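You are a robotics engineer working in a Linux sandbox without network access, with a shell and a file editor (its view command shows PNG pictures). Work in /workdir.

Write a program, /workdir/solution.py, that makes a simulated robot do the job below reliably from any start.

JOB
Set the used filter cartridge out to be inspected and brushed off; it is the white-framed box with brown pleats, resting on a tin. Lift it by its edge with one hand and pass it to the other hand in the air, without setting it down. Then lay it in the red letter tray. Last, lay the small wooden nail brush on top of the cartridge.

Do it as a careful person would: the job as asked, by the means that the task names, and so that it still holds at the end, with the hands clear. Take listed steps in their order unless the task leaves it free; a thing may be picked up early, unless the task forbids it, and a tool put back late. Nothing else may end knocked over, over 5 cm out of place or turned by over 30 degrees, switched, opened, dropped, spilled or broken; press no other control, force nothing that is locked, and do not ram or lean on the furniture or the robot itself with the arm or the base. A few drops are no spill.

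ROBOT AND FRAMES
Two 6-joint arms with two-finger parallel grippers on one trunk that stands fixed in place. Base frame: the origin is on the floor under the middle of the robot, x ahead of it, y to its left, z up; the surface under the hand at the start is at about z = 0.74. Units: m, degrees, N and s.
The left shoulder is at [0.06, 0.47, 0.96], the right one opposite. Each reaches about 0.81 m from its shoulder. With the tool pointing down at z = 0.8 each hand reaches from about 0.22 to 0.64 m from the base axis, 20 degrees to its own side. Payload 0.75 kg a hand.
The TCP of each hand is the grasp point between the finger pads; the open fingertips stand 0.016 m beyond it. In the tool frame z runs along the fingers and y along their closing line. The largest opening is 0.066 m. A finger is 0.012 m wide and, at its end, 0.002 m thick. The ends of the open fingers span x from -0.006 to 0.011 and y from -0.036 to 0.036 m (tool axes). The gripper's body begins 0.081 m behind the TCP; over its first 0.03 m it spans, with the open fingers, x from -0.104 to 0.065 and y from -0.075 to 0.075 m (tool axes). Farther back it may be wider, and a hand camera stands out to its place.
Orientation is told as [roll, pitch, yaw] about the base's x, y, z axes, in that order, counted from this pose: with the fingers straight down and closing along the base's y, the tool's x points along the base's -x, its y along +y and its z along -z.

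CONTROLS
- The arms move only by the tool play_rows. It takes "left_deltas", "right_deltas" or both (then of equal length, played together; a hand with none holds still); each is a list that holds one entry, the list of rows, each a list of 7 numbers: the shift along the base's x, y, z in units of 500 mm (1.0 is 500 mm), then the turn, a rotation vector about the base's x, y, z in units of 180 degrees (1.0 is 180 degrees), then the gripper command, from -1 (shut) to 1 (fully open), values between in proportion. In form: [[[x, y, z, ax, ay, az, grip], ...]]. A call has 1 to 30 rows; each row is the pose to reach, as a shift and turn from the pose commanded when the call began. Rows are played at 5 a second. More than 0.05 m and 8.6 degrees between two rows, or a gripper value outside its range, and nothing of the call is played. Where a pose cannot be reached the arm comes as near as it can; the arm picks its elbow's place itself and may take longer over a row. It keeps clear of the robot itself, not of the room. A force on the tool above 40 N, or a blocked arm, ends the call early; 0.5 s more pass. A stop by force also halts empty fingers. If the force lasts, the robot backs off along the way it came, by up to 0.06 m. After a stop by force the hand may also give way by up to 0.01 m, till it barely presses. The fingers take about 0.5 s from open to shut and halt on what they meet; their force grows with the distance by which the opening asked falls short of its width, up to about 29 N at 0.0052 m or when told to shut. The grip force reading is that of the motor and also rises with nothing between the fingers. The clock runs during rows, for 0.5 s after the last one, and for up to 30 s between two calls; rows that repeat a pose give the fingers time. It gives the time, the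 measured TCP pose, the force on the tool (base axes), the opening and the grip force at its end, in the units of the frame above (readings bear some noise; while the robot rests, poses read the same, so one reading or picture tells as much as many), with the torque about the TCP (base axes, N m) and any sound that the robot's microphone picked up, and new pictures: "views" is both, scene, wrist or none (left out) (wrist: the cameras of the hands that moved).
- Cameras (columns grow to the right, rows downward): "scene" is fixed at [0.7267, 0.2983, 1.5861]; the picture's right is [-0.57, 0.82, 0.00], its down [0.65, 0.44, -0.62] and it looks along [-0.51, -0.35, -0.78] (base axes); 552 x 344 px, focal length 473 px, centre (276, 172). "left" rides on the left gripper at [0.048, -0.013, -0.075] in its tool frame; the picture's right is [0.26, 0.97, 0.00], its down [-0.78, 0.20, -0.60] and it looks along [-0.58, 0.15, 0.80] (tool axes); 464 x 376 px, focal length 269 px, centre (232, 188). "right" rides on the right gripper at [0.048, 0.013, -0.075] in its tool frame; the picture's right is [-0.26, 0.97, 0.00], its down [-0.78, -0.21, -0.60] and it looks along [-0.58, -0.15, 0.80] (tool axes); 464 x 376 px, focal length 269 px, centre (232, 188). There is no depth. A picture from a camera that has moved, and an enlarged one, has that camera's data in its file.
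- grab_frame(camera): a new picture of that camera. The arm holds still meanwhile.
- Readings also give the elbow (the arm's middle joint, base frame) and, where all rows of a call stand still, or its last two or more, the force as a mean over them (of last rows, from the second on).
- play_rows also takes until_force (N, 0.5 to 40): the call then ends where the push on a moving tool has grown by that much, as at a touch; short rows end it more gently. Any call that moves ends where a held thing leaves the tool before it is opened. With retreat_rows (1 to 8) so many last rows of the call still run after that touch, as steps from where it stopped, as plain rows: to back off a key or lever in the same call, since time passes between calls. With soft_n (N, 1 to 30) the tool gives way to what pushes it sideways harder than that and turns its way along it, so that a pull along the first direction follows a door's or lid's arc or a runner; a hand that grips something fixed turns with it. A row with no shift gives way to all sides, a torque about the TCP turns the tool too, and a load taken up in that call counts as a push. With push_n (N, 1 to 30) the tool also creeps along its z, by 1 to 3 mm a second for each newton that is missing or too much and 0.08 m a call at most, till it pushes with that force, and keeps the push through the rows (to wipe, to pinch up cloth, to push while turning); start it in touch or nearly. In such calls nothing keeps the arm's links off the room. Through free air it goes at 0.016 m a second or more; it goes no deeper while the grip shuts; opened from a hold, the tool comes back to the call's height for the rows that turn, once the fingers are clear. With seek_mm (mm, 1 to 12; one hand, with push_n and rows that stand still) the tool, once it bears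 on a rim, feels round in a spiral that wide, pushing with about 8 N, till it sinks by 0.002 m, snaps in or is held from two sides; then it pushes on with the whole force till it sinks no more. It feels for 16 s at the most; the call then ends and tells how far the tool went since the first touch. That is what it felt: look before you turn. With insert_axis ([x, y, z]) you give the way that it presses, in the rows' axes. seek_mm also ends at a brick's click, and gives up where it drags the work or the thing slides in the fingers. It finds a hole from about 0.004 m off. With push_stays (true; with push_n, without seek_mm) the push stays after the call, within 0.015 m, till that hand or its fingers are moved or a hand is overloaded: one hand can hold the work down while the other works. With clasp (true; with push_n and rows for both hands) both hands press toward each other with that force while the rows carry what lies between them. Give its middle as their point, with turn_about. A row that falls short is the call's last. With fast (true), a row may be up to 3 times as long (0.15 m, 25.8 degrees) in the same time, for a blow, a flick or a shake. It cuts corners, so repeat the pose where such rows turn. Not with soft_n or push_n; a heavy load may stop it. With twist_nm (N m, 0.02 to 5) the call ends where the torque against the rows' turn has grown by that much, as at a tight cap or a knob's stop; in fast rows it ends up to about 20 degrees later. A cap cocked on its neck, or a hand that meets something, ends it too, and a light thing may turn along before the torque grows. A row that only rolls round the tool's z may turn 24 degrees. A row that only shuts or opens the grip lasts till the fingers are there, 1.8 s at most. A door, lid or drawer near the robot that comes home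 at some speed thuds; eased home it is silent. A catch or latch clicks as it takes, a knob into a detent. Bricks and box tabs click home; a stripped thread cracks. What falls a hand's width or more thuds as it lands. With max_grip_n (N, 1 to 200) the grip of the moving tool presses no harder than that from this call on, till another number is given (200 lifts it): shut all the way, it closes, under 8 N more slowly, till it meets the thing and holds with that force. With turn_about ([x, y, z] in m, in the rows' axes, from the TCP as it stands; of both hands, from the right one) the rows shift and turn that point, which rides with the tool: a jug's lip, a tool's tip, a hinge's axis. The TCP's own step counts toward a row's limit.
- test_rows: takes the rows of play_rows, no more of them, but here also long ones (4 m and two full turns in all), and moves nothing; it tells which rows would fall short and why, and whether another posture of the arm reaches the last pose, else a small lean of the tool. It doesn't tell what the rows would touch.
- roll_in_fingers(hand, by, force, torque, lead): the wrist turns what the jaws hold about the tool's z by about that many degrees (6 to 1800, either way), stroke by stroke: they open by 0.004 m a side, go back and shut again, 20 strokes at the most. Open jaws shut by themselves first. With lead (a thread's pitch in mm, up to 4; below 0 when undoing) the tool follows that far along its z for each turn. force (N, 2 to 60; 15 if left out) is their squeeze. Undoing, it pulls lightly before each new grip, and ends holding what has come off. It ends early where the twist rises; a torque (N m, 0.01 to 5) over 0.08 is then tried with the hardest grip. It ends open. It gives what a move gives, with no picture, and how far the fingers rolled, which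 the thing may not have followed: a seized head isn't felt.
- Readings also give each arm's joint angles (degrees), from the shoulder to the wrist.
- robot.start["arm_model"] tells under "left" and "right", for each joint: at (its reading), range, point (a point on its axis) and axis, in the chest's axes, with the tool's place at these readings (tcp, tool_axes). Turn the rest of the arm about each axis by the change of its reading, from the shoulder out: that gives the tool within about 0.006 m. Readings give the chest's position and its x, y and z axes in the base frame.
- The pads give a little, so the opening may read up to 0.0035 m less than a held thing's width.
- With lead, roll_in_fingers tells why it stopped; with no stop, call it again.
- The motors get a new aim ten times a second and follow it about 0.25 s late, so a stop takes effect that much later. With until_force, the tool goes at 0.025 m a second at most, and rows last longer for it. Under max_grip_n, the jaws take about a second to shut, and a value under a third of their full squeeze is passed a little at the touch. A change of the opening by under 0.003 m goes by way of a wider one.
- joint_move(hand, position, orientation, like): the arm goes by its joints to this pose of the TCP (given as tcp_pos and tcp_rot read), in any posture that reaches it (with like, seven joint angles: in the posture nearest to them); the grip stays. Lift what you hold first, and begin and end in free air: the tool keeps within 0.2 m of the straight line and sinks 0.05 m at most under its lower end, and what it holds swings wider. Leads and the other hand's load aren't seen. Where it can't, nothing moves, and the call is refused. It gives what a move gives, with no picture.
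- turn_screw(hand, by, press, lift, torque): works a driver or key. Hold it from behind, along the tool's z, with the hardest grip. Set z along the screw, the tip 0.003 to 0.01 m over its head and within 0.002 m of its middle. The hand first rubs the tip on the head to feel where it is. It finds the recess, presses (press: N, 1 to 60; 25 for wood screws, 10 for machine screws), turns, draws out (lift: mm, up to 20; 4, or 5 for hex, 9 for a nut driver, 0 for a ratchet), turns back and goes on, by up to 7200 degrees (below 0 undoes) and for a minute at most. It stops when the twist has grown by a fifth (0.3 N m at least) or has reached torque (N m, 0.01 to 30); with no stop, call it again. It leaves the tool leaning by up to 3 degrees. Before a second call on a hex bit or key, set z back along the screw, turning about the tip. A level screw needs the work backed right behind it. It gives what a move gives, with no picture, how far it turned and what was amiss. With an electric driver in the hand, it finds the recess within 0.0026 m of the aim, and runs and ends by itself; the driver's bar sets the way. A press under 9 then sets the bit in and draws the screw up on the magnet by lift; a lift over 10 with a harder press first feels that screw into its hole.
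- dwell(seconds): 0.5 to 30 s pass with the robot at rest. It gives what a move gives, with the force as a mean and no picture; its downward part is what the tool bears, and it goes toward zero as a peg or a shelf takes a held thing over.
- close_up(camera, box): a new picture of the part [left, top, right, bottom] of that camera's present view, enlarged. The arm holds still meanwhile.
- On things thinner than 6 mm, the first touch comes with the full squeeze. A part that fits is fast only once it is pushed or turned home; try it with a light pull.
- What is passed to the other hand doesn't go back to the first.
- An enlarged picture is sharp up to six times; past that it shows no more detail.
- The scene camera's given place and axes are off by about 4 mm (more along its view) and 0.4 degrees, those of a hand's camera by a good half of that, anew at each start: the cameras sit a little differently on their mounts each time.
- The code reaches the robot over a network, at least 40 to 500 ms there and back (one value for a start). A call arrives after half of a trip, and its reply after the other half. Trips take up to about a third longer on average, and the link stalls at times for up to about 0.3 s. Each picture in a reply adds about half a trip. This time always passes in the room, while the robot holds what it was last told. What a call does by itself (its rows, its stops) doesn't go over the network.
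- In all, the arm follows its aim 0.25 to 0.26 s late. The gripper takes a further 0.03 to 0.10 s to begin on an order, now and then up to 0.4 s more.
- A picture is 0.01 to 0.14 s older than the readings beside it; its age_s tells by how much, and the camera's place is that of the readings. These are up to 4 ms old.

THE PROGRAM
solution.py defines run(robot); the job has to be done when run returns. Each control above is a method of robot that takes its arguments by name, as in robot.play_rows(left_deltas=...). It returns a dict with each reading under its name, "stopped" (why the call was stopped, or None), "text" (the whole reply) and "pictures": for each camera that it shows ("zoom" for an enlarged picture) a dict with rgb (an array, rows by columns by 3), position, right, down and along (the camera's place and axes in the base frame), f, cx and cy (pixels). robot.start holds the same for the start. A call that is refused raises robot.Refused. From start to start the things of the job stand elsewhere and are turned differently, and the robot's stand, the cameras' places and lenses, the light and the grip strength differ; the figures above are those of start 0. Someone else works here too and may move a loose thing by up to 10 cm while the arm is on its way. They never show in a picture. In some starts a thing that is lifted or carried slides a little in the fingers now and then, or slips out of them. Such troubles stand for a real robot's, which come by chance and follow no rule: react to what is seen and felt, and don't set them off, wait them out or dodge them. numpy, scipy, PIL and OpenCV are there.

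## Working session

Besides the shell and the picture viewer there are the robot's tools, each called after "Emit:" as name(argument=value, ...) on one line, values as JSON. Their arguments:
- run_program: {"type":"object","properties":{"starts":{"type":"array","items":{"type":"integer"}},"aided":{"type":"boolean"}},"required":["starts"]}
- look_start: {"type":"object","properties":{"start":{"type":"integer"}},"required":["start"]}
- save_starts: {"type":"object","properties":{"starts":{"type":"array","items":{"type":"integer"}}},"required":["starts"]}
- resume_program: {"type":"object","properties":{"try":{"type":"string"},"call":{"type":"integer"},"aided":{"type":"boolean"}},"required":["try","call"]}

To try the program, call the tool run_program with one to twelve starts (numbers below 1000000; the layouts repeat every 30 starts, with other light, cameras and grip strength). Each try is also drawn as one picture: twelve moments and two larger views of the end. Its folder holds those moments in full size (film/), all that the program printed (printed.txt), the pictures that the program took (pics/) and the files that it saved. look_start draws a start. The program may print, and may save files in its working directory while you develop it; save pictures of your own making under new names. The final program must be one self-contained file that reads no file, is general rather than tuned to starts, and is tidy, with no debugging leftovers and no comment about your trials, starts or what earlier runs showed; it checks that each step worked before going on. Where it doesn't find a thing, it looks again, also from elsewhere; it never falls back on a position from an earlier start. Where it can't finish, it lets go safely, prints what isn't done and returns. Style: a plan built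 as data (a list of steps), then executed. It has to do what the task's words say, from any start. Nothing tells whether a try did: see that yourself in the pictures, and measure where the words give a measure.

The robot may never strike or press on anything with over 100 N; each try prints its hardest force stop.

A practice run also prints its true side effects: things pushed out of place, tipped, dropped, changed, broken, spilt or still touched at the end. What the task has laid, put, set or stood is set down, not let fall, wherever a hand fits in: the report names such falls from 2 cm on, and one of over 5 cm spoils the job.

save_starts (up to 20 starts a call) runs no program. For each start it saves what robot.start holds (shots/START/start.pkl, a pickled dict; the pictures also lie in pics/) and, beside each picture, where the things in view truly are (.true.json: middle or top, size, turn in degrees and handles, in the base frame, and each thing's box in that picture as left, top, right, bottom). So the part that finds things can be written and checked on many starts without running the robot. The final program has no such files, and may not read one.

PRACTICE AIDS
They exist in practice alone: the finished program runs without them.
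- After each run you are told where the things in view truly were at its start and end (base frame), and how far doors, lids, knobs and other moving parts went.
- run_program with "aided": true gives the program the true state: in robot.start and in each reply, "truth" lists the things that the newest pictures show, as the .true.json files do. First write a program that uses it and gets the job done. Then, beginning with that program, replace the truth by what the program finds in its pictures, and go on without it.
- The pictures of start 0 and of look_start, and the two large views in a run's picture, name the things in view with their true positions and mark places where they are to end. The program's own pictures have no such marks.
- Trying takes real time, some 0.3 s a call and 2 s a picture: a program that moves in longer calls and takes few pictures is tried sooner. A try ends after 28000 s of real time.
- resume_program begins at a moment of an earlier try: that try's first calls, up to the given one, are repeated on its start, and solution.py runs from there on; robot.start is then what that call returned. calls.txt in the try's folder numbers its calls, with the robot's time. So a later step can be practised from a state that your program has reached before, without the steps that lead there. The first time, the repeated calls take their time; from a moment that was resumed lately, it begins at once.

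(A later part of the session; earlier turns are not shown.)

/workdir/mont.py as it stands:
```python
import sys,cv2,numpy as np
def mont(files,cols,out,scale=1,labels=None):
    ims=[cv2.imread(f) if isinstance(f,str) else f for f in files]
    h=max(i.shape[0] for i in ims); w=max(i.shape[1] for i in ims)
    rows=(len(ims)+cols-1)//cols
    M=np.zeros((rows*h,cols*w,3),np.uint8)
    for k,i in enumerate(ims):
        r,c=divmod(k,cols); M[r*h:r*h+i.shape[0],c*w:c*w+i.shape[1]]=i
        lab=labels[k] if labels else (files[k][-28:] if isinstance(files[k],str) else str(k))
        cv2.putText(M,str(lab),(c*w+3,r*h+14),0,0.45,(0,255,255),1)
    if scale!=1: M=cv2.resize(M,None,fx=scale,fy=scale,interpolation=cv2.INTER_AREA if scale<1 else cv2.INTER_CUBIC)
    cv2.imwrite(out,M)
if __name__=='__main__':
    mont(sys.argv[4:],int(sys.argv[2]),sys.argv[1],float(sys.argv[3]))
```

Emit:
run_program(starts=[28,7,8,9,10,11,12,13], aided=true)

```text
start 28: the program ran to its end; ended at 116 s after 88 calls; force stops 0; side effects: none; picture: runs/014_start28/film.png
truly, at the start (base frame, m): used filter cassette middle [0.52, 0.3, 0.87], turned -90.0 degrees; offcut tray top [0.48, 0.054, 0.744], turned -173.0 degrees; nail brush middle [0.465, -0.262, 0.757], turned -140.0 degrees; letter tray middle [0.48, 0.054, 0.772], turned -173.0 degrees
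truly, at the end (base frame, m): used filter cassette middle [0.479, 0.104, 0.764], turned -173.0 degrees; offcut tray top [0.48, 0.054, 0.744], turned -173.0 degrees; nail brush middle [0.481, 0.063, 0.801], turned -125.0 degrees; lid middle [0.521, 0.296, 0.828], turned -90.0 degrees; key ring tin middle [0.521, 0.296, 0.78], turned -90.0 degrees; letter tray middle [0.48, 0.054, 0.772], turned -173.0 degrees
truly, parts that move: amber laser shield slides from 0 (shut) to 165 (open) mm: 165 at the start, 165 to 165 on the way, 165 at the end
-170.0 t23 z[0.744, 0.874] [0.48, 0.054, 0.772]
 53  65.8 open r [0.484 0.021 0.839] [66.2, 0.7, 8.5] o 0.0659 g 0.6 | cart [0.483, 0.096, 0.8] y-171.0 t20 z[0.744, 0.856] [0.48, 0.054, 0.772]
 55  68.9 propped r m0.22 d [-3.4 -0.   0.7] [ 2.5  0.  -2.3] tcp [33.5  1.7  7.4]
 55  68.9 edge in tool [ 0.0009 -0.0389 -0.0189] reaching 0.03491465690981287
 56  68.9 steep r [0.48  0.031 0.828] [48.4, 0.4, 8.7] o 0.0659 g 0.0 | cart [0.481, 0.101, 0.799] y-172.0 t19 z[0.744, 0.854] [0.48, 0.054, 0.772]
 57  71.3 FORCE right [22.0, 18.4, -8.6]
 58  71.3 drawn r [0.485 0.015 0.846] [48.3, 0.2, 8.5] o 0.0659 g 0.9 | cart [0.481, 0.102, 0.801] y-172.0 t21 z[0.744, 0.859] [0.48, 0.054, 0.772]
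 60  74.2 low r [0.481 0.014 0.82 ] [48.9, 0.1, 9.1] o 0.0659 g 0.3 | cart [0.479, 0.105, 0.789] y-172.0 t13 z[0.744, 0.834] [0.48, 0.054, 0.772]
 61  77.4 FORCE right [20.1, 15.3, -7.7]
 63  82.7 FORCE right [16.7, 27.8, 6.6]
 64  82.7 survey p [0.495 0.094 0.758] yaw -86 tilt 2 share 0.81 err [ 16. -11.  -6.] 
 64  82.7 in tray 15694 -77.61431542822913 1.5903419404071841
 64  82.7 on top none | brus [0.465, -0.262, 0.757] y-140.0 t0 z[0.74, 0.774]
 64  82.7 levelled [0.4971 0.0886 0.7571]
 65  82.7 find brush p [ 0.463 -0.261  0.757] yaw 44 tilt 0 share 0.99 err [-2.  1.  0.] 
 69  89.3 brush 0.09 p [ 0.469 -0.258  0.753] yaw 38 tilt 6 share 0.84 err [ 4.  4. -4.] in tool [  4.  -1. 105.]
 71  91.4 brush 0.04 p [ 0.463 -0.262  0.755] yaw 38 tilt 1 share 0.80 err [-2.  0. -2.] in tool [10.  1. 51.]
 74  94.3 brush 0.00 p [ 0.461 -0.263  0.755] yaw 38 tilt 1 share 0.83 err [-4. -1. -2.] in tool [ 3. -1.  8.]
 77  98.2 brush up r [ 0.457 -0.264  0.859] [0.3, -29.8, 38.0] o 0.0351 g 21.7 | brus [0.462, -0.262, 0.852] y-139.0 t1 z[0.834, 0.87] [0.48, 0.054, 0.772]
 78  98.2 still p [0.474 0.037 0.74 ] yaw -85 tilt 0 share 0.73 err [ -6. -17.  -0.] 
 79 102.2 FORCE right [-19.4, -25.0, 0.3]
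 81 105.8 TEXT right ["stopped in row 8 (right hand): the force on the tool changed by as much as was asked; the commanded pose now lies on the row's line, as far along as the tool got"]
 82 105.8 brush down r [0.476 0.062 0.809] [0.2, -31.7, 51.9] o 0.0351 g 21.7 | brus [0.481, 0.063, 0.801] y-125.0 t0 z[0.784, 0.818] [0.48, 0.054, 0.772]
 85 111.6 FORCE right [-14.3, -23.9, -9.5]
 86 111.6 survey p [0.494 0.095 0.759] yaw -86 tilt 2 share 0.85 err [15. -9. -5.] 
 86 111.6 on top p [0.496 0.047 0.794] yaw 51 tilt 0 share 1.02 err [ 15. -16.  -7.] 
 86 111.6 levelled [0.495  0.0877 0.7562]
Done.

start 7: the program ran to its end; ended at 115 s after 87 calls; force stops 0; side effects: none; picture: runs/014_start7/film.png
truly, at the start (base frame, m): used filter cassette middle [0.37, 0.15, 0.87], turned -90.0 degrees; offcut tray top [0.41, -0.15, 0.744], turned -90.0 degrees; nail brush middle [0.35, -0.393, 0.757], turned -28.0 degrees; key ring tin middle [0.37, 0.15, 0.78], turned -90.0 degrees; letter tray middle [0.41, -0.15, 0.772], turned -90.0 degrees; grey spacer middle [0.538, 0.084, 0.748], turned -90.0 degrees; metal card middle [0.569, 0.041, 0.743], turned -90.0 degrees; grey spacer middle [0.597, 0.084, 0.748], turned -90.0 degrees
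truly, at the end (base frame, m): used filter cassette middle [0.407, -0.114, 0.764], turned -90.0 degrees; offcut tray top [0.41, -0.148, 0.744], turned -90.0 degrees; nail brush middle [0.408, -0.11, 0.801], turned 46.0 degrees; lid middle [0.37, 0.15, 0.828], turned -90.0 degrees; key ring tin middle [0.37, 0.15, 0.78], turned -90.0 degrees; letter tray middle [0.41, -0.148, 0.772], turned -90.0 degrees; grey spacer middle [0.538, 0.084, 0.748], turned -90.0 degrees
truly, parts that move: amber laser shield slides from 0 (shut) to 165 (open) mm: 165 at the start, 165 to 165 on the way, 165 at the end
9 share 0.94 err [ 2. -6. -3.] | cart [0.411, -0.117, 0.836] y-89.0 t33 z[0.772, 0.9]
 51  62.2 stood r [ 0.41  -0.166  0.847] [57.0, 0.4, -1.3] o 0.0397 g 24.1 | cart [0.406, -0.114, 0.809] y-91.0 t33 z[0.744, 0.874] [0.41, -0.15, 0.772]
 53  65.0 open r [ 0.41  -0.166  0.846] [56.8, 0.2, -0.9] o 0.066 g 0.6 | cart [0.406, -0.117, 0.802] y-91.0 t28 z[0.744, 0.859] [0.41, -0.15, 0.772]
 55  67.7 propped r m1.00 d [-2.5 -2.8  2.1] [1.8 0.  2.9] tcp [30.9  1.4  7. ]
 55  67.7 edge in tool [-0.0021 -0.0368 -0.0179] reaching 0.03393875230649854
 56  67.7 steep r [ 0.411 -0.159  0.835] [43.8, 0.6, -1.4] o 0.066 g 0.7 | cart [0.408, -0.114, 0.8] y-90.0 t27 z[0.744, 0.856] [0.41, -0.15, 0.772]
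 58  70.0 drawn r [ 0.412 -0.174  0.849] [43.3, 0.5, -1.6] o 0.066 g 1.0 | cart [0.408, -0.113, 0.8] y-90.0 t27 z[0.744, 0.857] [0.41, -0.15, 0.772]
 60  72.6 low r [ 0.411 -0.175  0.824] [44.0, 0.4, -1.4] o 0.066 g 0.2 | cart [0.407, -0.112, 0.789] y-90.0 t18 z[0.744, 0.834] [0.41, -0.148, 0.772]
 64  80.9 survey p [ 0.407 -0.108  0.758] yaw -0 tilt 1 share 0.83 err [-0.  6. -6.] 
 64  80.9 in tray 23207 -76.89337699506251 0.7629805035281596
 64  80.9 on top none | brus [0.35, -0.393, 0.757] y-28.0 t0 z[0.74, 0.774]
 64  80.9 levelled [ 0.4062 -0.1111  0.7564]
 65  80.9 find brush p [ 0.341 -0.396  0.757] yaw 152 tilt 0 share 1.00 err [-9. -3.  0.] 
 68  87.7 brush 0.09 p [ 0.351 -0.393  0.756] yaw 152 tilt 1 share 0.91 err [ 1. -0. -1.] in tool [ -5.   6. 102.]
 70  90.0 brush 0.04 p [ 0.351 -0.394  0.755] yaw 152 tilt 1 share 0.92 err [ 1. -1. -2.] in tool [-2.  0. 57.]
 73  93.2 brush 0.00 p [ 0.351 -0.395  0.756] yaw 151 tilt 1 share 1.00 err [ 1. -2. -1.] in tool [-3. -0. 10.]
 76  97.2 brush up r [ 0.354 -0.393  0.863] [0.1, 0.0, -27.8] o 0.0352 g 24.2 | brus [0.355, -0.395, 0.854] y-28.0 t1 z[0.837, 0.872] [0.41, -0.148, 0.772]
 77  97.2 still p [ 0.423 -0.157  0.74 ] yaw 1 tilt 0 share 0.92 err [13. -9. -0.] 
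 80 104.6 TEXT right ["stopped in row 7 (right hand): the force on the tool changed by as much as was asked; the commanded pose now lies on the row's line, as far along as the tool got"]
 81 104.6 brush down r [ 0.406 -0.109  0.811] [0.1, -0.7, 46.5] o 0.0352 g 24.0 | brus [0.408, -0.11, 0.801] y46.0 t0 z[0.784, 0.818] [0.41, -0.148, 0.772]
 85 110.7 survey p [ 0.407 -0.108  0.758] yaw -0 tilt 1 share 0.83 err [-0.  6. -6.] 
 85 110.7 on top p [ 0.411 -0.104  0.793] yaw 48 tilt 0 share 1.01 err [ 3.  6. -8.] 
 85 110.7 levelled [ 0.4055 -0.111   0.756 ]
Done.

start 8: the program ran to its end; ended at 127 s after 96 calls; force stops 0; side effects: none; picture: runs/014_start8/film.png
truly, at the start (base frame, m): used filter cassette middle [0.37, 0.15, 0.87], turned -90.0 degrees; offcut tray top [0.41, -0.15, 0.744], turned -90.0 degrees; nail brush middle [0.282, -0.401, 0.757], turned 176.0 degrees; grey spacer middle [0.538, 0.084, 0.748], turned -90.0 degrees; metal card middle [0.569, 0.041, 0.743], turned -90.0 degrees; metal card middle [0.568, 0.04, 0.74], turned -90.0 degrees; grey spacer middle [0.597, 0.084, 0.748], turned -90.0 degrees; letter tray middle [0.41, -0.15, 0.772], turned -90.0 degrees; amber laser shield middle [0.772, -0.275, 1.06], slid to 0.165 (shut 0.0, open 0.165)
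truly, at the end (base frame, m): used filter cassette middle [0.408, -0.114, 0.764], turned -91.0 degrees; offcut tray top [0.41, -0.149, 0.744], turned -90.0 degrees; nail brush middle [0.417, -0.114, 0.801], turned -132.0 degrees; lid middle [0.37, 0.148, 0.828], turned -90.0 degrees; key ring tin middle [0.37, 0.148, 0.78], turned -90.0 degrees; letter tray middle [0.41, -0.149, 0.772], turned -90.0 degrees; grey spacer middle [0.538, 0.084, 0.748], turned -90.0 degrees
truly, parts that move: amber laser shield slides from 0 (shut) to 165 (open) mm: 165 at the start, 165 to 165 on the way, 165 at the end
.  4. -2.] | cart [0.402, -0.112, 0.84] y-89.0 t34 z[0.772, 0.908]
 60  73.2 stood r [ 0.423 -0.169  0.857] [59.7, 4.2, -2.9] o 0.0394 g 25.2 | cart [0.407, -0.117, 0.809] y-89.0 t33 z[0.744, 0.874] [0.41, -0.15, 0.772]
 62  75.5 open r [ 0.423 -0.169  0.857] [59.7, 4.3, -3.0] o 0.0662 g 0.1 | cart [0.407, -0.119, 0.801] y-90.0 t28 z[0.744, 0.859] [0.41, -0.15, 0.772]
 64  78.1 propped r m1.00 d [-2.2 -2.2  2.7] [0.4 0.  3.6] tcp [29.2  0.4  7. ]
 64  78.1 edge in tool [-0.0021 -0.0361 -0.0164] reaching 0.03238732685385996
 65  78.1 steep r [ 0.423 -0.161  0.842] [46.2, 5.1, -2.9] o 0.0662 g 0.4 | cart [0.41, -0.115, 0.8] y-88.0 t27 z[0.744, 0.857] [0.41, -0.15, 0.772]
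 67  80.7 drawn r [ 0.425 -0.176  0.855] [46.2, 4.8, -3.2] o 0.0662 g 0.5 | cart [0.41, -0.115, 0.8] y-88.0 t27 z[0.744, 0.856] [0.41, -0.15, 0.772]
 69  83.3 low r [ 0.422 -0.176  0.827] [46.4, 5.0, -2.6] o 0.0662 g 0.5 | cart [0.408, -0.113, 0.787] y-90.0 t16 z[0.744, 0.83] [0.41, -0.149, 0.772]
 73  92.1 survey p [ 0.398 -0.139  0.739] yaw -4 tilt 5 share 0.80 err [ -9. -25. -25.] 
 73  92.1 in tray 22329 -74.05742935972188 4.797801384767613
 73  92.1 on top none | brus [0.282, -0.401, 0.757] y176.0 t0 z[0.74, 0.774]
 73  92.1 levelled [ 0.4161 -0.1312  0.7528]
 74  92.1 find brush p [ 0.273 -0.4    0.757] yaw 178 tilt 0 share 1.01 err [-9.  1.  0.] 
 77  97.8 brush 0.09 p [ 0.272 -0.405  0.753] yaw 172 tilt 4 share 0.89 err [-10.  -4.  -4.] in tool [ -2.  -5. 104.]
 79 100.0 brush 0.04 p [ 0.278 -0.409  0.753] yaw 171 tilt 4 share 1.00 err [-4. -8. -4.] in tool [-6. -3. 55.]
 82 103.3 brush 0.00 p [ 0.282 -0.412  0.753] yaw 171 tilt 5 share 1.00 err [ -0. -11.  -4.] in tool [-4. -2. 11.]
 85 107.3 brush up r [ 0.28  -0.41   0.864] [0.0, 0.0, -8.5] o 0.0344 g 24.8 | brus [0.286, -0.407, 0.858] y175.0 t2 z[0.84, 0.876] [0.41, -0.149, 0.772]
 86 107.3 still p [ 0.405 -0.155  0.74 ] yaw 176 tilt 0 share 0.96 err [-5. -6. -0.] 
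 89 115.2 TEXT right ["stopped in row 8 (right hand): the force on the tool changed by as much as was asked; the commanded pose now lies on the row's line, as far along as the tool got"]
 90 115.2 brush down r [ 0.419 -0.13   0.805] [0.0, -0.8, 43.7] o 0.0329 g 25.1 | brus [0.417, -0.114, 0.801] y-132.0 t0 z[0.784, 0.818] [0.41, -0.149, 0.772]
 94 121.8 survey p [ 0.397 -0.138  0.739] yaw -4 tilt 4 share 0.81 err [-11. -24. -25.] 
 94 121.8 on top p [ 0.426 -0.132  0.788] yaw 45 tilt 0 share 0.93 err [  9. -18. -13.] 
 94 121.8 levelled [ 0.4145 -0.1324  0.7511]
Done.

start 9: the program ran to its end; ended at 143 s after 88 calls; force stops 0; side effects: none; picture: runs/014_start9/film.png
truly, at the start (base frame, m): used filter cassette middle [0.37, 0.15, 0.87], turned -90.0 degrees; offcut tray top [0.41, -0.15, 0.744], turned -90.0 degrees; nail brush middle [0.385, -0.366, 0.757], turned 22.0 degrees; key ring tin middle [0.37, 0.15, 0.78], turned -90.0 degrees; grey spacer middle [0.538, 0.084, 0.748], turned -90.0 degrees; letter tray middle [0.41, -0.15, 0.772], turned -90.0 degrees; metal card middle [0.569, 0.041, 0.743], turned -90.0 degrees; metal card middle [0.568, 0.04, 0.74], turned -90.0 degrees; grey spacer middle [0.597, 0.084, 0.748], turned -90.0 degrees
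truly, at the end (base frame, m): used filter cassette middle [0.41, -0.116, 0.764], turned -90.0 degrees; offcut tray top [0.41, -0.15, 0.744], turned -90.0 degrees; nail brush middle [0.414, -0.121, 0.801], turned 47.0 degrees; lid middle [0.37, 0.15, 0.828], turned -90.0 degrees; key ring tin middle [0.37, 0.15, 0.78], turned -90.0 degrees; letter tray middle [0.41, -0.15, 0.772], turned -90.0 degrees; grey spacer middle [0.538, 0.084, 0.748], turned -90.0 degrees
truly, parts that move: amber laser shield slides from 0 (shut) to 165 (open) mm: 165 at the start, 165 to 165 on the way, 165 at the end
3.4 share 0.67 err [ 1. -1. -2.] | cart [0.411, -0.119, 0.837] y-90.0 t33 z[0.773, 0.9]
 52  79.6 stood r [ 0.406 -0.17   0.839] [54.9, 2.9, -0.7] o 0.0397 g 21.0 | cart [0.411, -0.119, 0.807] y-91.0 t33 z[0.744, 0.87] [0.41, -0.15, 0.772]
 54  83.2 open r [ 0.405 -0.17   0.838] [54.7, 3.0, -0.6] o 0.0662 g 0.1 | cart [0.41, -0.122, 0.8] y-91.0 t27 z[0.744, 0.856] [0.41, -0.15, 0.772]
 56  86.6 propped r m1.00 d [-1.5 -0.4  0.4] [2.4 0.  0.5] tcp [28.8  0.5  9.1]
 56  86.6 edge in tool [ 0.0004 -0.038  -0.0153] reaching 0.03128857969497798
 57  86.6 steep r [ 0.405 -0.162  0.826] [41.6, 3.3, -1.2] o 0.0662 g 0.0 | cart [0.411, -0.116, 0.798] y-91.0 t25 z[0.744, 0.853] [0.41, -0.15, 0.772]
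 59  90.0 drawn r [ 0.406 -0.173  0.838] [41.1, 3.1, -1.3] o 0.0662 g 0.1 | cart [0.411, -0.114, 0.799] y-91.0 t25 z[0.744, 0.853] [0.41, -0.15, 0.772]
 61  93.2 low r [ 0.406 -0.176  0.813] [41.5, 3.3, -1.0] o 0.0662 g 0.1 | cart [0.41, -0.114, 0.787] y-90.0 t16 z[0.744, 0.829] [0.41, -0.15, 0.772]
 65 102.9 survey p [ 0.424 -0.125  0.755] yaw -3 tilt 2 share 0.79 err [14. -9. -9.] 
 65 102.9 in tray 21536 -74.87080659143328 2.307965510858439
 65 102.9 on top none | brus [0.385, -0.366, 0.757] y22.0 t0 z[0.74, 0.774]
 65 102.9 levelled [ 0.417  -0.1197  0.7517]
 66 102.9 find brush p [ 0.387 -0.366  0.757] yaw 21 tilt 0 share 1.00 err [ 2. -0.  0.] 
 69 109.9 brush 0.09 p [ 0.388 -0.369  0.755] yaw 20 tilt 0 share 0.89 err [ 3. -3. -2.] in tool [ -1.  -2. 101.]
 71 112.6 brush 0.04 p [ 0.387 -0.367  0.755] yaw 20 tilt 0 share 0.87 err [ 2. -1. -2.] in tool [ 1.  2. 58.]
 74 116.8 brush 0.00 p [ 0.387 -0.367  0.755] yaw 20 tilt 1 share 0.89 err [ 2. -1. -2.] in tool [ 1.  0. 11.]
 77 121.9 brush up r [ 0.395 -0.364  0.864] [-0.2, -0.6, 20.4] o 0.0353 g 21.0 | brus [0.393, -0.365, 0.855] y22.0 t1 z[0.838, 0.873] [0.41, -0.15, 0.772]
 78 121.9 still p [ 0.404 -0.146  0.74 ] yaw 2 tilt 0 share 0.93 err [-6.  4. -0.] 
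 81 130.1 TEXT right ["stopped in row 5 (right hand): the force on the tool changed by as much as was asked; the commanded pose now lies on the row's line, as far along as the tool got"]
 82 130.1 brush down r [ 0.417 -0.12   0.809] [0.1, 0.1, 44.6] o 0.0353 g 21.0 | brus [0.414, -0.121, 0.801] y47.0 t0 z[0.784, 0.818] [0.41, -0.15, 0.772]
 86 137.8 survey p [ 0.424 -0.125  0.756] yaw -3 tilt 2 share 0.80 err [14. -9. -8.] 
 86 137.8 on top p [ 0.423 -0.124  0.79 ] yaw 45 tilt 0 share 0.93 err [  9.  -3. -11.] 
 86 137.8 levelled [ 0.4173 -0.119   0.7533]
Done.

start 10: the program ran to its end; ended at 166 s after 117 calls; force stops 0; side effects: none; picture: runs/014_start10/film.png
truly, at the start (base frame, m): used filter cassette middle [0.37, 0.15, 0.87], turned -90.0 degrees; offcut tray top [0.41, -0.15, 0.744], turned -90.0 degrees; nail brush middle [0.348, -0.388, 0.757], turned -75.0 degrees; key ring tin middle [0.37, 0.15, 0.78], turned -90.0 degrees; letter tray middle [0.41, -0.15, 0.772], turned -90.0 degrees; grey spacer middle [0.538, 0.084, 0.748], turned -90.0 degrees; metal card middle [0.569, 0.041, 0.743], turned -90.0 degrees; grey spacer middle [0.597, 0.084, 0.748], turned -90.0 degrees
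truly, at the end (base frame, m): used filter cassette middle [0.406, -0.114, 0.764], turned -90.0 degrees; offcut tray top [0.41, -0.147, 0.744], turned -90.0 degrees; nail brush middle [0.396, -0.101, 0.801], turned 44.0 degrees; lid middle [0.371, 0.145, 0.828], turned -90.0 degrees; key ring tin middle [0.371, 0.145, 0.78], turned -90.0 degrees; letter tray middle [0.41, -0.147, 0.772], turned -90.0 degrees; grey spacer middle [0.538, 0.084, 0.748], turned -90.0 degrees
truly, parts that move: amber laser shield slides from 0 (shut) to 165 (open) mm: 165 at the start, 165 to 165 on the way, 165 at the end
h p [ 0.347 -0.384  0.757] yaw 101 tilt 0 share 1.02 err [-1.  4.  0.] 
 72  90.1 brush 0.09 p [ 0.348 -0.393  0.756] yaw 108 tilt 1 share 1.00 err [-0. -5. -1.] in tool [ -9.  -1. 102.]
 74  92.2 brush 0.04 none | brus [0.439, -0.401, 0.757] y-75.0 t0 z[0.74, 0.774]
 78 100.4 survey p [ 0.402 -0.11   0.75 ] yaw 3 tilt 1 share 0.87 err [ -4.   4. -14.] 
 78 100.4 on top none | brus [0.439, -0.401, 0.757] y-75.0 t0 z[0.74, 0.774]
 78 100.4 levelled [ 0.3999 -0.1049  0.7516]
 79 100.4 find brush p [ 0.516 -0.652  0.757] yaw 173 tilt 0 share 0.88 err [  77. -251.    0.] 
 82 107.3 brush 0.09 none | brus [0.439, -0.401, 0.757] y-75.0 t0 z[0.74, 0.774]
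 86 115.3 survey p [ 0.401 -0.112  0.75 ] yaw 3 tilt 2 share 0.83 err [ -5.   2. -14.] 
 86 115.3 on top none | brus [0.439, -0.401, 0.757] y-75.0 t0 z[0.74, 0.774]
 86 115.3 levelled [ 0.4008 -0.1046  0.7534]
 87 115.3 find brush p [ 0.514 -0.653  0.757] yaw 175 tilt 0 share 0.87 err [  75. -252.    0.] 
 90 122.3 brush 0.09 none | brus [0.439, -0.401, 0.757] y-75.0 t0 z[0.74, 0.774]
 94 130.3 survey p [ 0.401 -0.112  0.749] yaw 3 tilt 1 share 0.83 err [ -5.   2. -15.] 
 94 130.3 on top none | brus [0.439, -0.401, 0.757] y-75.0 t0 z[0.74, 0.774]
 94 130.3 levelled [ 0.3999 -0.1057  0.7509]
 95 130.3 find brush p [ 0.437 -0.398  0.757] yaw 104 tilt 0 share 0.77 err [-2.  3.  0.] 
 98 137.7 brush 0.09 p [ 0.438 -0.405  0.756] yaw 109 tilt 1 share 1.00 err [-1. -4. -1.] in tool [ -7.   1. 103.]
100 139.8 brush 0.04 p [ 0.44  -0.406  0.755] yaw 109 tilt 1 share 0.88 err [ 1. -5. -2.] in tool [-1.  1. 56.]
103 142.7 brush 0.00 p [ 0.441 -0.406  0.755] yaw 108 tilt 1 share 0.92 err [ 2. -5. -2.] in tool [-1.  1. 10.]
106 146.5 brush up r [ 0.443 -0.405  0.864] [0.1, 0.3, -71.4] o 0.0348 g 29.1 | brus [0.443, -0.401, 0.856] y-75.0 t0 z[0.839, 0.873] [0.41, -0.147, 0.772]
107 146.5 still p [ 0.408 -0.162  0.74 ] yaw -2 tilt 0 share 0.94 err [ -2. -15.   0.] 
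110 154.8 TEXT right ["stopped in row 6 (right hand): the force on the tool changed by as much as was asked; the commanded pose now lies on the row's line, as far along as the tool got"]
111 154.8 brush down r [ 0.4   -0.105  0.809] [0.1, -0.1, 47.5] o 0.0348 g 29.0 | brus [0.396, -0.101, 0.801] y44.0 t0 z[0.784, 0.818] [0.41, -0.147, 0.772]
115 160.9 survey p [ 0.401 -0.111  0.751] yaw 3 tilt 1 share 0.85 err [ -5.   3. -13.] 
115 160.9 on top p [ 0.394 -0.09   0.791] yaw 50 tilt 0 share 0.97 err [ -2.  11. -10.] 
115 160.9 levelled [ 0.4015 -0.1062  0.7536]
Done.

start 11: the program ran to its end; ended at 139 s after 112 calls; force stops 1, the hardest at 47 N; side effects: none; picture: runs/014_start11/film.png
truly, at the start (base frame, m): used filter cassette middle [0.37, 0.15, 0.87], turned -90.0 degrees; offcut tray top [0.41, -0.15, 0.744], turned -90.0 degrees; nail brush middle [0.247, -0.346, 0.757], turned 157.0 degrees; key ring tin middle [0.37, 0.15, 0.78], turned -90.0 degrees; metal card middle [0.569, 0.041, 0.743], turned -90.0 degrees; metal card middle [0.568, 0.04, 0.74], turned -90.0 degrees; letter tray middle [0.41, -0.15, 0.772], turned -90.0 degrees; grey spacer middle [0.597, 0.084, 0.748], turned -90.0 degrees
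truly, at the end (base frame, m): used filter cassette middle [0.416, -0.108, 0.764], turned -92.0 degrees; offcut tray top [0.414, -0.137, 0.744], turned -93.0 degrees; nail brush middle [0.408, -0.109, 0.801], turned -135.0 degrees; lid middle [0.37, 0.149, 0.828], turned -90.0 degrees; key ring tin middle [0.37, 0.149, 0.78], turned -90.0 degrees; letter tray middle [0.414, -0.137, 0.772], turned -93.0 degrees; grey spacer middle [0.538, 0.084, 0.748], turned -90.0 degrees
truly, parts that move: amber laser shield slides from 0 (shut) to 165 (open) mm: 165 at the start, 165 to 165 on the way, 165 at the end
8 -0.151  0.74 ] yaw 0 tilt 0 share 0.96 err [ 8. -2. -0.] 
 82  98.5 TEXT right ['stopped in row 1 (right hand): the held thing left the tool; the commanded pose is now the measured one']
 86 104.8 survey p [ 0.424 -0.121  0.76 ] yaw -0 tilt 5 share 0.82 err [16. -6. -4.] 
 86 104.8 on top none | brus [0.271, -0.31, 0.757] y-171.0 t180 z[0.74, 0.774]
 86 104.8 levelled [ 0.409  -0.1073  0.7554]
 87 104.8 find brush none | brus [0.271, -0.31, 0.757] y-171.0 t180 z[0.74, 0.774]
 89 107.6 find brush p [ 0.288 -0.324  0.757] yaw 9 tilt 0 share 1.00 err [ 17. -14.   0.] 
 93 113.0 brush 0.09 p [ 0.273 -0.314  0.743] yaw 11 tilt 0 share 0.67 err [  2.  -4. -14.] in tool [ 16.  12. 113.]
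 95 115.1 brush 0.04 p [ 0.271 -0.309  0.743] yaw 12 tilt 1 share 0.83 err [ -0.   1. -14.] in tool [ 3.  5. 58.]
 98 118.2 brush 0.00 p [ 0.266 -0.308  0.734] yaw 14 tilt 18 share 0.61 err [ -5.   2. -23.] in tool [ 4.  4. 22.]
 99 119.3 TEXT right ['stops so far: 1, the hardest at 47 N', 'stopped in row 1 (right hand): the force on the tool passed its limit at 47 N (the readings are from after the stop); the commanded pose is now the measured one']
100 121.3 TEXT right ['stops so far: 1, the hardest at 47 N']
101 121.3 brush up r [ 0.267 -0.32   0.852] [-1.1, 1.5, 10.8] o 0.0353 g 20.9 | brus [0.265, -0.319, 0.853] y-171.0 t178 z[0.834, 0.871] [0.414, -0.137, 0.772]
102 121.3 still p [ 0.423 -0.139  0.74 ] yaw -3 tilt 0 share 0.94 err [ 9. -2. -0.] 
103 124.7 TEXT right ['stops so far: 1, the hardest at 47 N']
104 126.3 TEXT right ['stops so far: 1, the hardest at 47 N']
105 128.4 TEXT right ['stops so far: 1, the hardest at 47 N', "stopped in row 8 (right hand): the force on the tool changed by as much as was asked; the commanded pose now lies on the row's line, as far along as the tool got"]
106 128.4 brush down r [ 0.407 -0.106  0.8  ] [0.1, 0.2, 46.4] o 0.0351 g 21.2 | brus [0.406, -0.108, 0.801] y-135.0 t180 z[0.784, 0.818] [0.414, -0.137, 0.772]
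107 130.2 TEXT right ['stops so far: 1, the hardest at 47 N']
108 132.2 TEXT right ['stops so far: 1, the hardest at 47 N']
109 134.4 TEXT right ['stops so far: 1, the hardest at 47 N']
110 134.4 survey p [ 0.433 -0.114  0.759] yaw -2 tilt 5 share 0.84 err [17. -6. -5.] 
110 134.4 on top p [ 0.403 -0.104  0.79 ] yaw 46 tilt 0 share 0.87 err [ -5.   5. -11.] 
110 134.4 levelled [ 0.4157 -0.0994  0.7531]
Done.
111 136.7 TEXT right ['stops so far: 1, the hardest at 47 N']
112 139.0 TEXT left ['stops so far: 1, the hardest at 47 N']

start 12: the program ran to its end; ended at 114 s after 87 calls; force stops 0; side effects: none; picture: runs/014_start12/film.png
truly, at the start (base frame, m): used filter cassette middle [0.37, 0.15, 0.87], turned -90.0 degrees; offcut tray top [0.41, -0.15, 0.744], turned -90.0 degrees; nail brush middle [0.306, -0.383, 0.757], turned 30.0 degrees; key ring tin middle [0.37, 0.15, 0.78], turned -90.0 degrees; letter tray middle [0.41, -0.15, 0.772], turned -90.0 degrees; grey spacer middle [0.538, 0.084, 0.748], turned -90.0 degrees; metal card middle [0.569, 0.041, 0.743], turned -90.0 degrees; grey spacer middle [0.597, 0.084, 0.748], turned -90.0 degrees; amber laser shield middle [0.772, -0.275, 1.06], slid to 0.165 (shut 0.0, open 0.165)
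truly, at the end (base frame, m): used filter cassette middle [0.404, -0.113, 0.764], turned -90.0 degrees; offcut tray top [0.409, -0.147, 0.744], turned -90.0 degrees; nail brush middle [0.401, -0.11, 0.801], turned 48.0 degrees; lid middle [0.37, 0.15, 0.828], turned -90.0 degrees; key ring tin middle [0.37, 0.15, 0.78], turned -90.0 degrees; letter tray middle [0.409, -0.147, 0.772], turned -90.0 degrees; grey spacer middle [0.538, 0.084, 0.748], turned -90.0 degrees
truly, parts that move: amber laser shield slides from 0 (shut) to 165 (open) mm: 165 at the start, 165 to 165 on the way, 165 at the end
95 err [ 4. -6. -5.] | cart [0.407, -0.117, 0.838] y-89.0 t33 z[0.773, 0.903]
 50  62.8 stood r [ 0.413 -0.169  0.852] [58.7, 2.4, -1.7] o 0.0395 g 32.6 | cart [0.404, -0.113, 0.81] y-90.0 t33 z[0.745, 0.875] [0.41, -0.15, 0.772]
 52  64.7 open r [ 0.413 -0.17   0.851] [58.5, 2.5, -2.2] o 0.0659 g 0.3 | cart [0.404, -0.115, 0.801] y-90.0 t28 z[0.744, 0.859] [0.41, -0.15, 0.772]
 54  67.5 propped r m1.00 d [-1.9 10.4  7.8] [0.1 0.  1. ] tcp [ 30.2 -10.9   1.3]
 54  67.5 edge in tool [ 0.0104 -0.0314 -0.0198] reaching 0.03582649406770572
 55  67.5 steep r [ 0.414 -0.163  0.842] [45.0, 2.1, -1.4] o 0.0659 g 0.5 | cart [0.406, -0.112, 0.801] y-90.0 t28 z[0.744, 0.859] [0.41, -0.15, 0.772]
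 57  70.0 drawn r [ 0.416 -0.18   0.858] [44.7, 1.9, -2.0] o 0.0659 g 0.3 | cart [0.406, -0.112, 0.802] y-90.0 t28 z[0.744, 0.86] [0.41, -0.15, 0.772]
 59  72.5 low r [ 0.412 -0.18   0.829] [44.9, 2.8, -1.2] o 0.0659 g 0.5 | cart [0.404, -0.11, 0.789] y-90.0 t18 z[0.744, 0.834] [0.409, -0.147, 0.772]
 63  81.1 survey p [ 0.401 -0.118  0.751] yaw -2 tilt 1 share 0.78 err [ -3.  -5. -13.] 
 63  81.1 in tray 22655 -77.19841283315247 1.0723318494556364
 63  81.1 on top none | brus [0.306, -0.383, 0.757] y30.0 t0 z[0.74, 0.774]
 63  81.1 levelled [ 0.4042 -0.1148  0.7543]
 64  81.1 find brush p [ 0.308 -0.38   0.757] yaw 30 tilt 0 share 0.98 err [2. 3. 0.] 
 68  87.5 brush 0.09 p [ 0.301 -0.382  0.758] yaw 28 tilt 2 share 0.74 err [-5.  1.  1.] in tool [  9.   3. 100.]
 70  89.8 brush 0.04 p [ 0.303 -0.384  0.759] yaw 28 tilt 1 share 0.98 err [-3. -1.  2.] in tool [-3. -2. 55.]
 73  92.8 brush 0.00 p [ 0.305 -0.386  0.759] yaw 27 tilt 2 share 0.93 err [-1. -3.  2.] in tool [-0. -2. 10.]
 76  96.8 brush up r [ 0.31  -0.382  0.87 ] [0.0, -0.9, 27.4] o 0.035 g 33.0 | brus [0.312, -0.38, 0.859] y29.0 t1 z[0.842, 0.877] [0.409, -0.147, 0.772]
 77  96.8 still p [ 0.414 -0.139  0.74 ] yaw 3 tilt 0 share 0.97 err [ 5.  8. -0.] 
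 80 103.6 TEXT right ["stopped in row 4 (right hand): the force on the tool changed by as much as was asked; the commanded pose now lies on the row's line, as far along as the tool got"]
 81 103.6 brush down r [ 0.402 -0.115  0.813] [0.1, 0.2, 46.3] o 0.035 g 33.2 | brus [0.401, -0.11, 0.801] y48.0 t0 z[0.784, 0.818] [0.409, -0.147, 0.772]
 85 109.8 survey p [ 0.401 -0.117  0.751] yaw -2 tilt 1 share 0.79 err [ -3.  -4. -13.] 
 85 109.8 on top p [ 0.405 -0.109  0.791] yaw 48 tilt 0 share 0.94 err [  4.   1. -10.] 
 85 109.8 levelled [ 0.4035 -0.1136  0.7538]
Done.

start 13: the program ran to its end; ended at 112 s after 88 calls; force stops 0; side effects: none; picture: runs/014_start13/film.png
truly, at the start (base frame, m): used filter cassette middle [0.37, 0.1, 0.87], turned -90.0 degrees; offcut tray top [0.41, -0.2, 0.744], turned -90.0 degrees; nail brush middle [0.296, -0.457, 0.757], turned 53.0 degrees; key ring tin middle [0.37, 0.1, 0.78], turned -90.0 degrees; grey spacer middle [0.538, 0.034, 0.748], turned -90.0 degrees; letter tray middle [0.41, -0.2, 0.772], turned -90.0 degrees; metal card middle [0.569, -0.009, 0.743], turned -90.0 degrees; metal card middle [0.568, -0.01, 0.74], turned -90.0 degrees; grey spacer middle [0.597, 0.034, 0.748], turned -90.0 degrees; amber laser shield middle [0.772, -0.325, 1.06], slid to 0.165 (shut 0.0, open 0.165)
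truly, at the end (base frame, m): used filter cassette middle [0.41, -0.165, 0.764], turned -90.0 degrees; offcut tray top [0.41, -0.2, 0.744], turned -90.0 degrees; nail brush middle [0.409, -0.163, 0.801], turned 41.0 degrees; lid middle [0.37, 0.1, 0.828], turned -90.0 degrees; key ring tin middle [0.37, 0.1, 0.78], turned -90.0 degrees; letter tray middle [0.41, -0.2, 0.772], turned -90.0 degrees
truly, parts that move: amber laser shield slides from 0 (shut) to 165 (open) mm: 165 at the start, 165 to 165 on the way, 165 at the end
share 0.82 err [ 1. -2. -1.] | cart [0.404, -0.163, 0.841] y-91.0 t33 z[0.775, 0.906]
 52  61.0 stood r [ 0.408 -0.214  0.84 ] [56.5, 1.1, 0.8] o 0.0397 g 32.8 | cart [0.411, -0.168, 0.807] y-90.0 t33 z[0.744, 0.87] [0.41, -0.2, 0.772]
 54  64.0 open r [ 0.408 -0.214  0.839] [56.4, 1.1, 0.9] o 0.0661 g 0.3 | cart [0.411, -0.17, 0.8] y-90.0 t27 z[0.744, 0.856] [0.41, -0.2, 0.772]
 56  66.5 propped r m1.00 d [-2.4  2.7  4.5] [ 0.5  0.  -0.9] tcp [30.8 -2.1  4.7]
 56  66.5 edge in tool [ 0.0029 -0.0346 -0.0188] reaching 0.034802487903759755
 57  66.5 steep r [ 0.406 -0.207  0.824] [43.8, 1.3, 1.1] o 0.0661 g 0.0 | cart [0.411, -0.165, 0.797] y-91.0 t24 z[0.744, 0.85] [0.41, -0.2, 0.772]
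 59  68.8 drawn r [ 0.406 -0.223  0.838] [43.7, 1.4, 1.1] o 0.0661 g 0.3 | cart [0.411, -0.165, 0.798] y-91.0 t25 z[0.744, 0.851] [0.41, -0.2, 0.772]
 61  71.2 low r [ 0.405 -0.224  0.812] [43.7, 1.1, 1.2] o 0.0661 g 0.2 | cart [0.41, -0.163, 0.785] y-90.0 t15 z[0.744, 0.826] [0.41, -0.2, 0.772]
 65  79.5 survey p [ 0.414 -0.169  0.754] yaw -0 tilt 2 share 0.88 err [  4.  -4. -10.] 
 65  79.5 in tray 20873 -73.84898817574964 1.8064181328530322
 65  79.5 on top none | brus [0.296, -0.457, 0.757] y53.0 t0 z[0.74, 0.774]
 65  79.5 levelled [ 0.4103 -0.1632  0.7535]
 66  79.5 find brush p [ 0.287 -0.447  0.757] yaw 53 tilt 0 share 1.03 err [-9. 10.  0.] 
 69  84.5 brush 0.09 p [ 0.296 -0.458  0.75 ] yaw 54 tilt 2 share 0.85 err [ 0. -1. -7.] in tool [  5. -15. 109.]
 71  86.6 brush 0.04 p [ 0.296 -0.457  0.752] yaw 53 tilt 0 share 0.92 err [-0.  0. -5.] in tool [-2.  1. 53.]
 74  89.6 brush 0.00 p [ 0.296 -0.456  0.751] yaw 53 tilt 4 share 0.90 err [-0.  1. -6.] in tool [ 0.  1. 12.]
 77  93.4 brush up r [ 0.305 -0.456  0.864] [-0.4, -0.2, 53.4] o 0.0342 g 32.6 | brus [0.304, -0.456, 0.857] y53.0 t1 z[0.84, 0.875] [0.41, -0.2, 0.772]
 78  93.4 still p [ 0.408 -0.225  0.74 ] yaw -2 tilt 0 share 0.87 err [ -2. -25.  -0.] 
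 81 100.9 TEXT right ["stopped in row 7 (right hand): the force on the tool changed by as much as was asked; the commanded pose now lies on the row's line, as far along as the tool got"]
 82 100.9 brush down r [ 0.41  -0.163  0.804] [-0.1, 0.1, 40.9] o 0.0328 g 27.7 | brus [0.409, -0.163, 0.801] y41.0 t0 z[0.784, 0.818] [0.41, -0.2, 0.772]
 86 107.3 survey p [ 0.415 -0.169  0.753] yaw -0 tilt 2 share 0.88 err [  5.  -4. -11.] 
 86 107.3 on top p [ 0.412 -0.16   0.788] yaw 42 tilt 0 share 0.91 err [  3.   3. -13.] 
 86 107.3 levelled [ 0.4094 -0.1642  0.7511]
Done.
```

```bash
cd /workdir && sed -n '/ survey/,$p' runs/014_start11/printed.txt | head -24; python3 mont.py v/m1.jpg 3 1 runs/014_start10/d079.jpg runs/014_start10/d082.jpg runs/014_start10/d095.jpg runs/014_start11/d076.jpg runs/014_start11/d087.jpg runs/014_start11/d089.jpg runs/014_start11/d093.jpg runs/014_start11/d095.jpg runs/014_start11/d098.jpg; ls runs/014_start11/
```

```text
 68  82.7 survey p [ 0.425 -0.121  0.759] yaw -0 tilt 5 share 0.82 err [17. -6. -5.] 
 68  82.7 in tray 21103 -77.18320190980796 5.396699437811689
 68  82.7 on top none | brus [0.247, -0.346, 0.757] y157.0 t0 z[0.74, 0.774]
 68  82.7 levelled [ 0.4085 -0.1074  0.7534]
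 69  82.7 find brush p [ 0.249 -0.348  0.757] yaw 159 tilt 0 share 0.72 err [ 2. -2.  0.] 
 72  88.2 brush 0.09 p [ 0.251 -0.35   0.757] yaw 158 tilt 1 share 0.93 err [ 4. -4. -0.] in tool [ -2.   0. 101.]
 74  90.2 brush 0.04 p [ 0.249 -0.346  0.756] yaw 159 tilt 1 share 0.83 err [ 2. -0. -1.] in tool [ 3.  2. 54.]
 77  93.4 brush 0.00 p [ 0.246 -0.343  0.757] yaw 159 tilt 0 share 0.83 err [-1.  3.  0.] in tool [ 4.  1. 12.]
 80  97.5 brush up r [ 0.252 -0.343  0.867] [0.5, -0.5, -21.2] o 0.0001 g 15.6 | brus [0.271, -0.31, 0.757] y-171.0 t180 z[0.74, 0.774] [0.41, -0.149, 0.772]
 81  97.5 still p [ 0.418 -0.151  0.74 ] yaw 0 tilt 0 share 0.96 err [ 8. -2. -0.] 
 82  98.5 TEXT right ['stopped in row 1 (right hand): the held thing left the tool; the commanded pose is now the measured one']
 86 104.8 survey p [ 0.424 -0.121  0.76 ] yaw -0 tilt 5 share 0.82 err [16. -6. -4.] 
 86 104.8 on top none | brus [0.271, -0.31, 0.757] y-171.0 t180 z[0.74, 0.774]
 86 104.8 levelled [ 0.409  -0.1073  0.7554]
 87 104.8 find brush none | brus [0.271, -0.31, 0.757] y-171.0 t180 z[0.74, 0.774]
 89 107.6 find brush p [ 0.288 -0.324  0.757] yaw 9 tilt 0 share 1.00 err [ 17. -14.   0.] 
 93 113.0 brush 0.09 p [ 0.273 -0.314  0.743] yaw 11 tilt 0 share 0.67 err [  2.  -4. -14.] in tool [ 16.  12. 113.]
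 95 115.1 brush 0.04 p [ 0.271 -0.309  0.743] yaw 12 tilt 1 share 0.83 err [ -0.   1. -14.] in tool [ 3.  5. 58.]
 98 118.2 brush 0.00 p [ 0.266 -0.308  0.734] yaw 14 tilt 18 share 0.61 err [ -5.   2. -23.] in tool [ 4.  4. 22.]
 99 119.3 TEXT right ['stops so far: 1, the hardest at 47 N', 'stopped in row 1 (right hand): the force on the tool passed its limit at 47 N (the readings are from after the stop); the commanded pose is now the measured one']
100 121.3 TEXT right ['stops so far: 1, the hardest at 47 N']
101 121.3 brush up r [ 0.267 -0.32   0.852] [-1.1, 1.5, 10.8] o 0.0353 g 20.9 | brus [0.265, -0.319, 0.853] y-171.0 t178 z[0.834, 0.871] [0.414, -0.137, 0.772]
102 121.3 still p [ 0.423 -0.139  0.74 ] yaw -3 tilt 0 share 0.94 err [ 9. -2. -0.] 
103 124.7 TEXT right ['stops so far: 1, the hardest at 47 N']
calls.txt
d001.jpg
d002.jpg
d004.jpg
d006.jpg
d009.jpg
d011.jpg
d013.jpg
d015.jpg
d023.jpg
d026.jpg
d028.jpg
d030.jpg
d033.jpg
d035.jpg
d044.jpg
d047.jpg
d048.jpg
d050.jpg
d052.jpg
d053.jpg
d059.jpg
d064.jpg
d068.jpg
d069.jpg
d072.jpg
d074.jpg
d077.jpg
d081.jpg
d086.jpg
d087.jpg
d089.jpg
d093.jpg
d095.jpg
d098.jpg
d102.jpg
d110.jpg
film
film.png
k001_find.pkl
k002_find.pkl
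k004_look.pkl
k006_line.pkl
k009_slide.pkl
k011_slide.pkl
k013_slide.pkl
k015_slide.pkl
k023_look.pkl
k026_line.pkl
k028_slide.pkl
k030_slide.pkl
k033_slide.pkl
k035_slide.pkl
k044_watch.pkl
k047_in.pkl
k048_watch.pkl
k050_watch.pkl
k052_in.pkl
k053_watch.pkl
k059_propped.pkl
k068_on.pkl
k068_survey.pkl
k069_find.pkl
k072_brush.pkl
k074_brush.pkl
k077_brush.pkl
k081_still.pkl
k086_on.pkl
k086_survey.pkl
k087_find.pkl
k089_find.pkl
k093_brush.pkl
k095_brush.pkl
k098_brush.pkl
k102_still.pkl
k110_on.pkl
k110_survey.pkl
model.pkl
moves.pkl
pics
printed.txt
solution.py[ WARN:0@0.021] global loadsave.cpp:275 findDecoder imread_('runs/014_start11/d076.jpg'): can't open/read file: check file path/integrity
Traceback (most recent call last):
  File "/workdir/mont.py", line 14, in <module>
    mont(sys.argv[4:],int(sys.argv[2]),sys.argv[1],float(sys.argv[3]))
    ~~~~^^^^^^^^^^^^^^^^^^^^^^^^^^^^^^^^^^^^^^^^^^^^^^^^^^^^^^^^^^^^^^
  File "/workdir/mont.py", line 4, in mont
    h=max(i.shape[0] for i in ims); w=max(i.shape[1] for i in ims)
  File "/workdir/mont.py", line 4, in <genexpr>
    h=max(i.shape[0] for i in ims); w=max(i.shape[1] for i in ims)
          ^^^^^^^
AttributeError: 'NoneType' object has no attribute 'shape'
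```

```bash
cd /workdir && python3 mont.py v/m1.jpg 3 1 runs/014_start10/d079.jpg runs/014_start10/d082.jpg runs/014_start10/d095.jpg runs/014_start11/d077.jpg runs/014_start11/d087.jpg runs/014_start11/d089.jpg runs/014_start11/d093.jpg runs/014_start11/d095.jpg runs/014_start11/d098.jpg
```

```text
(no output)
```

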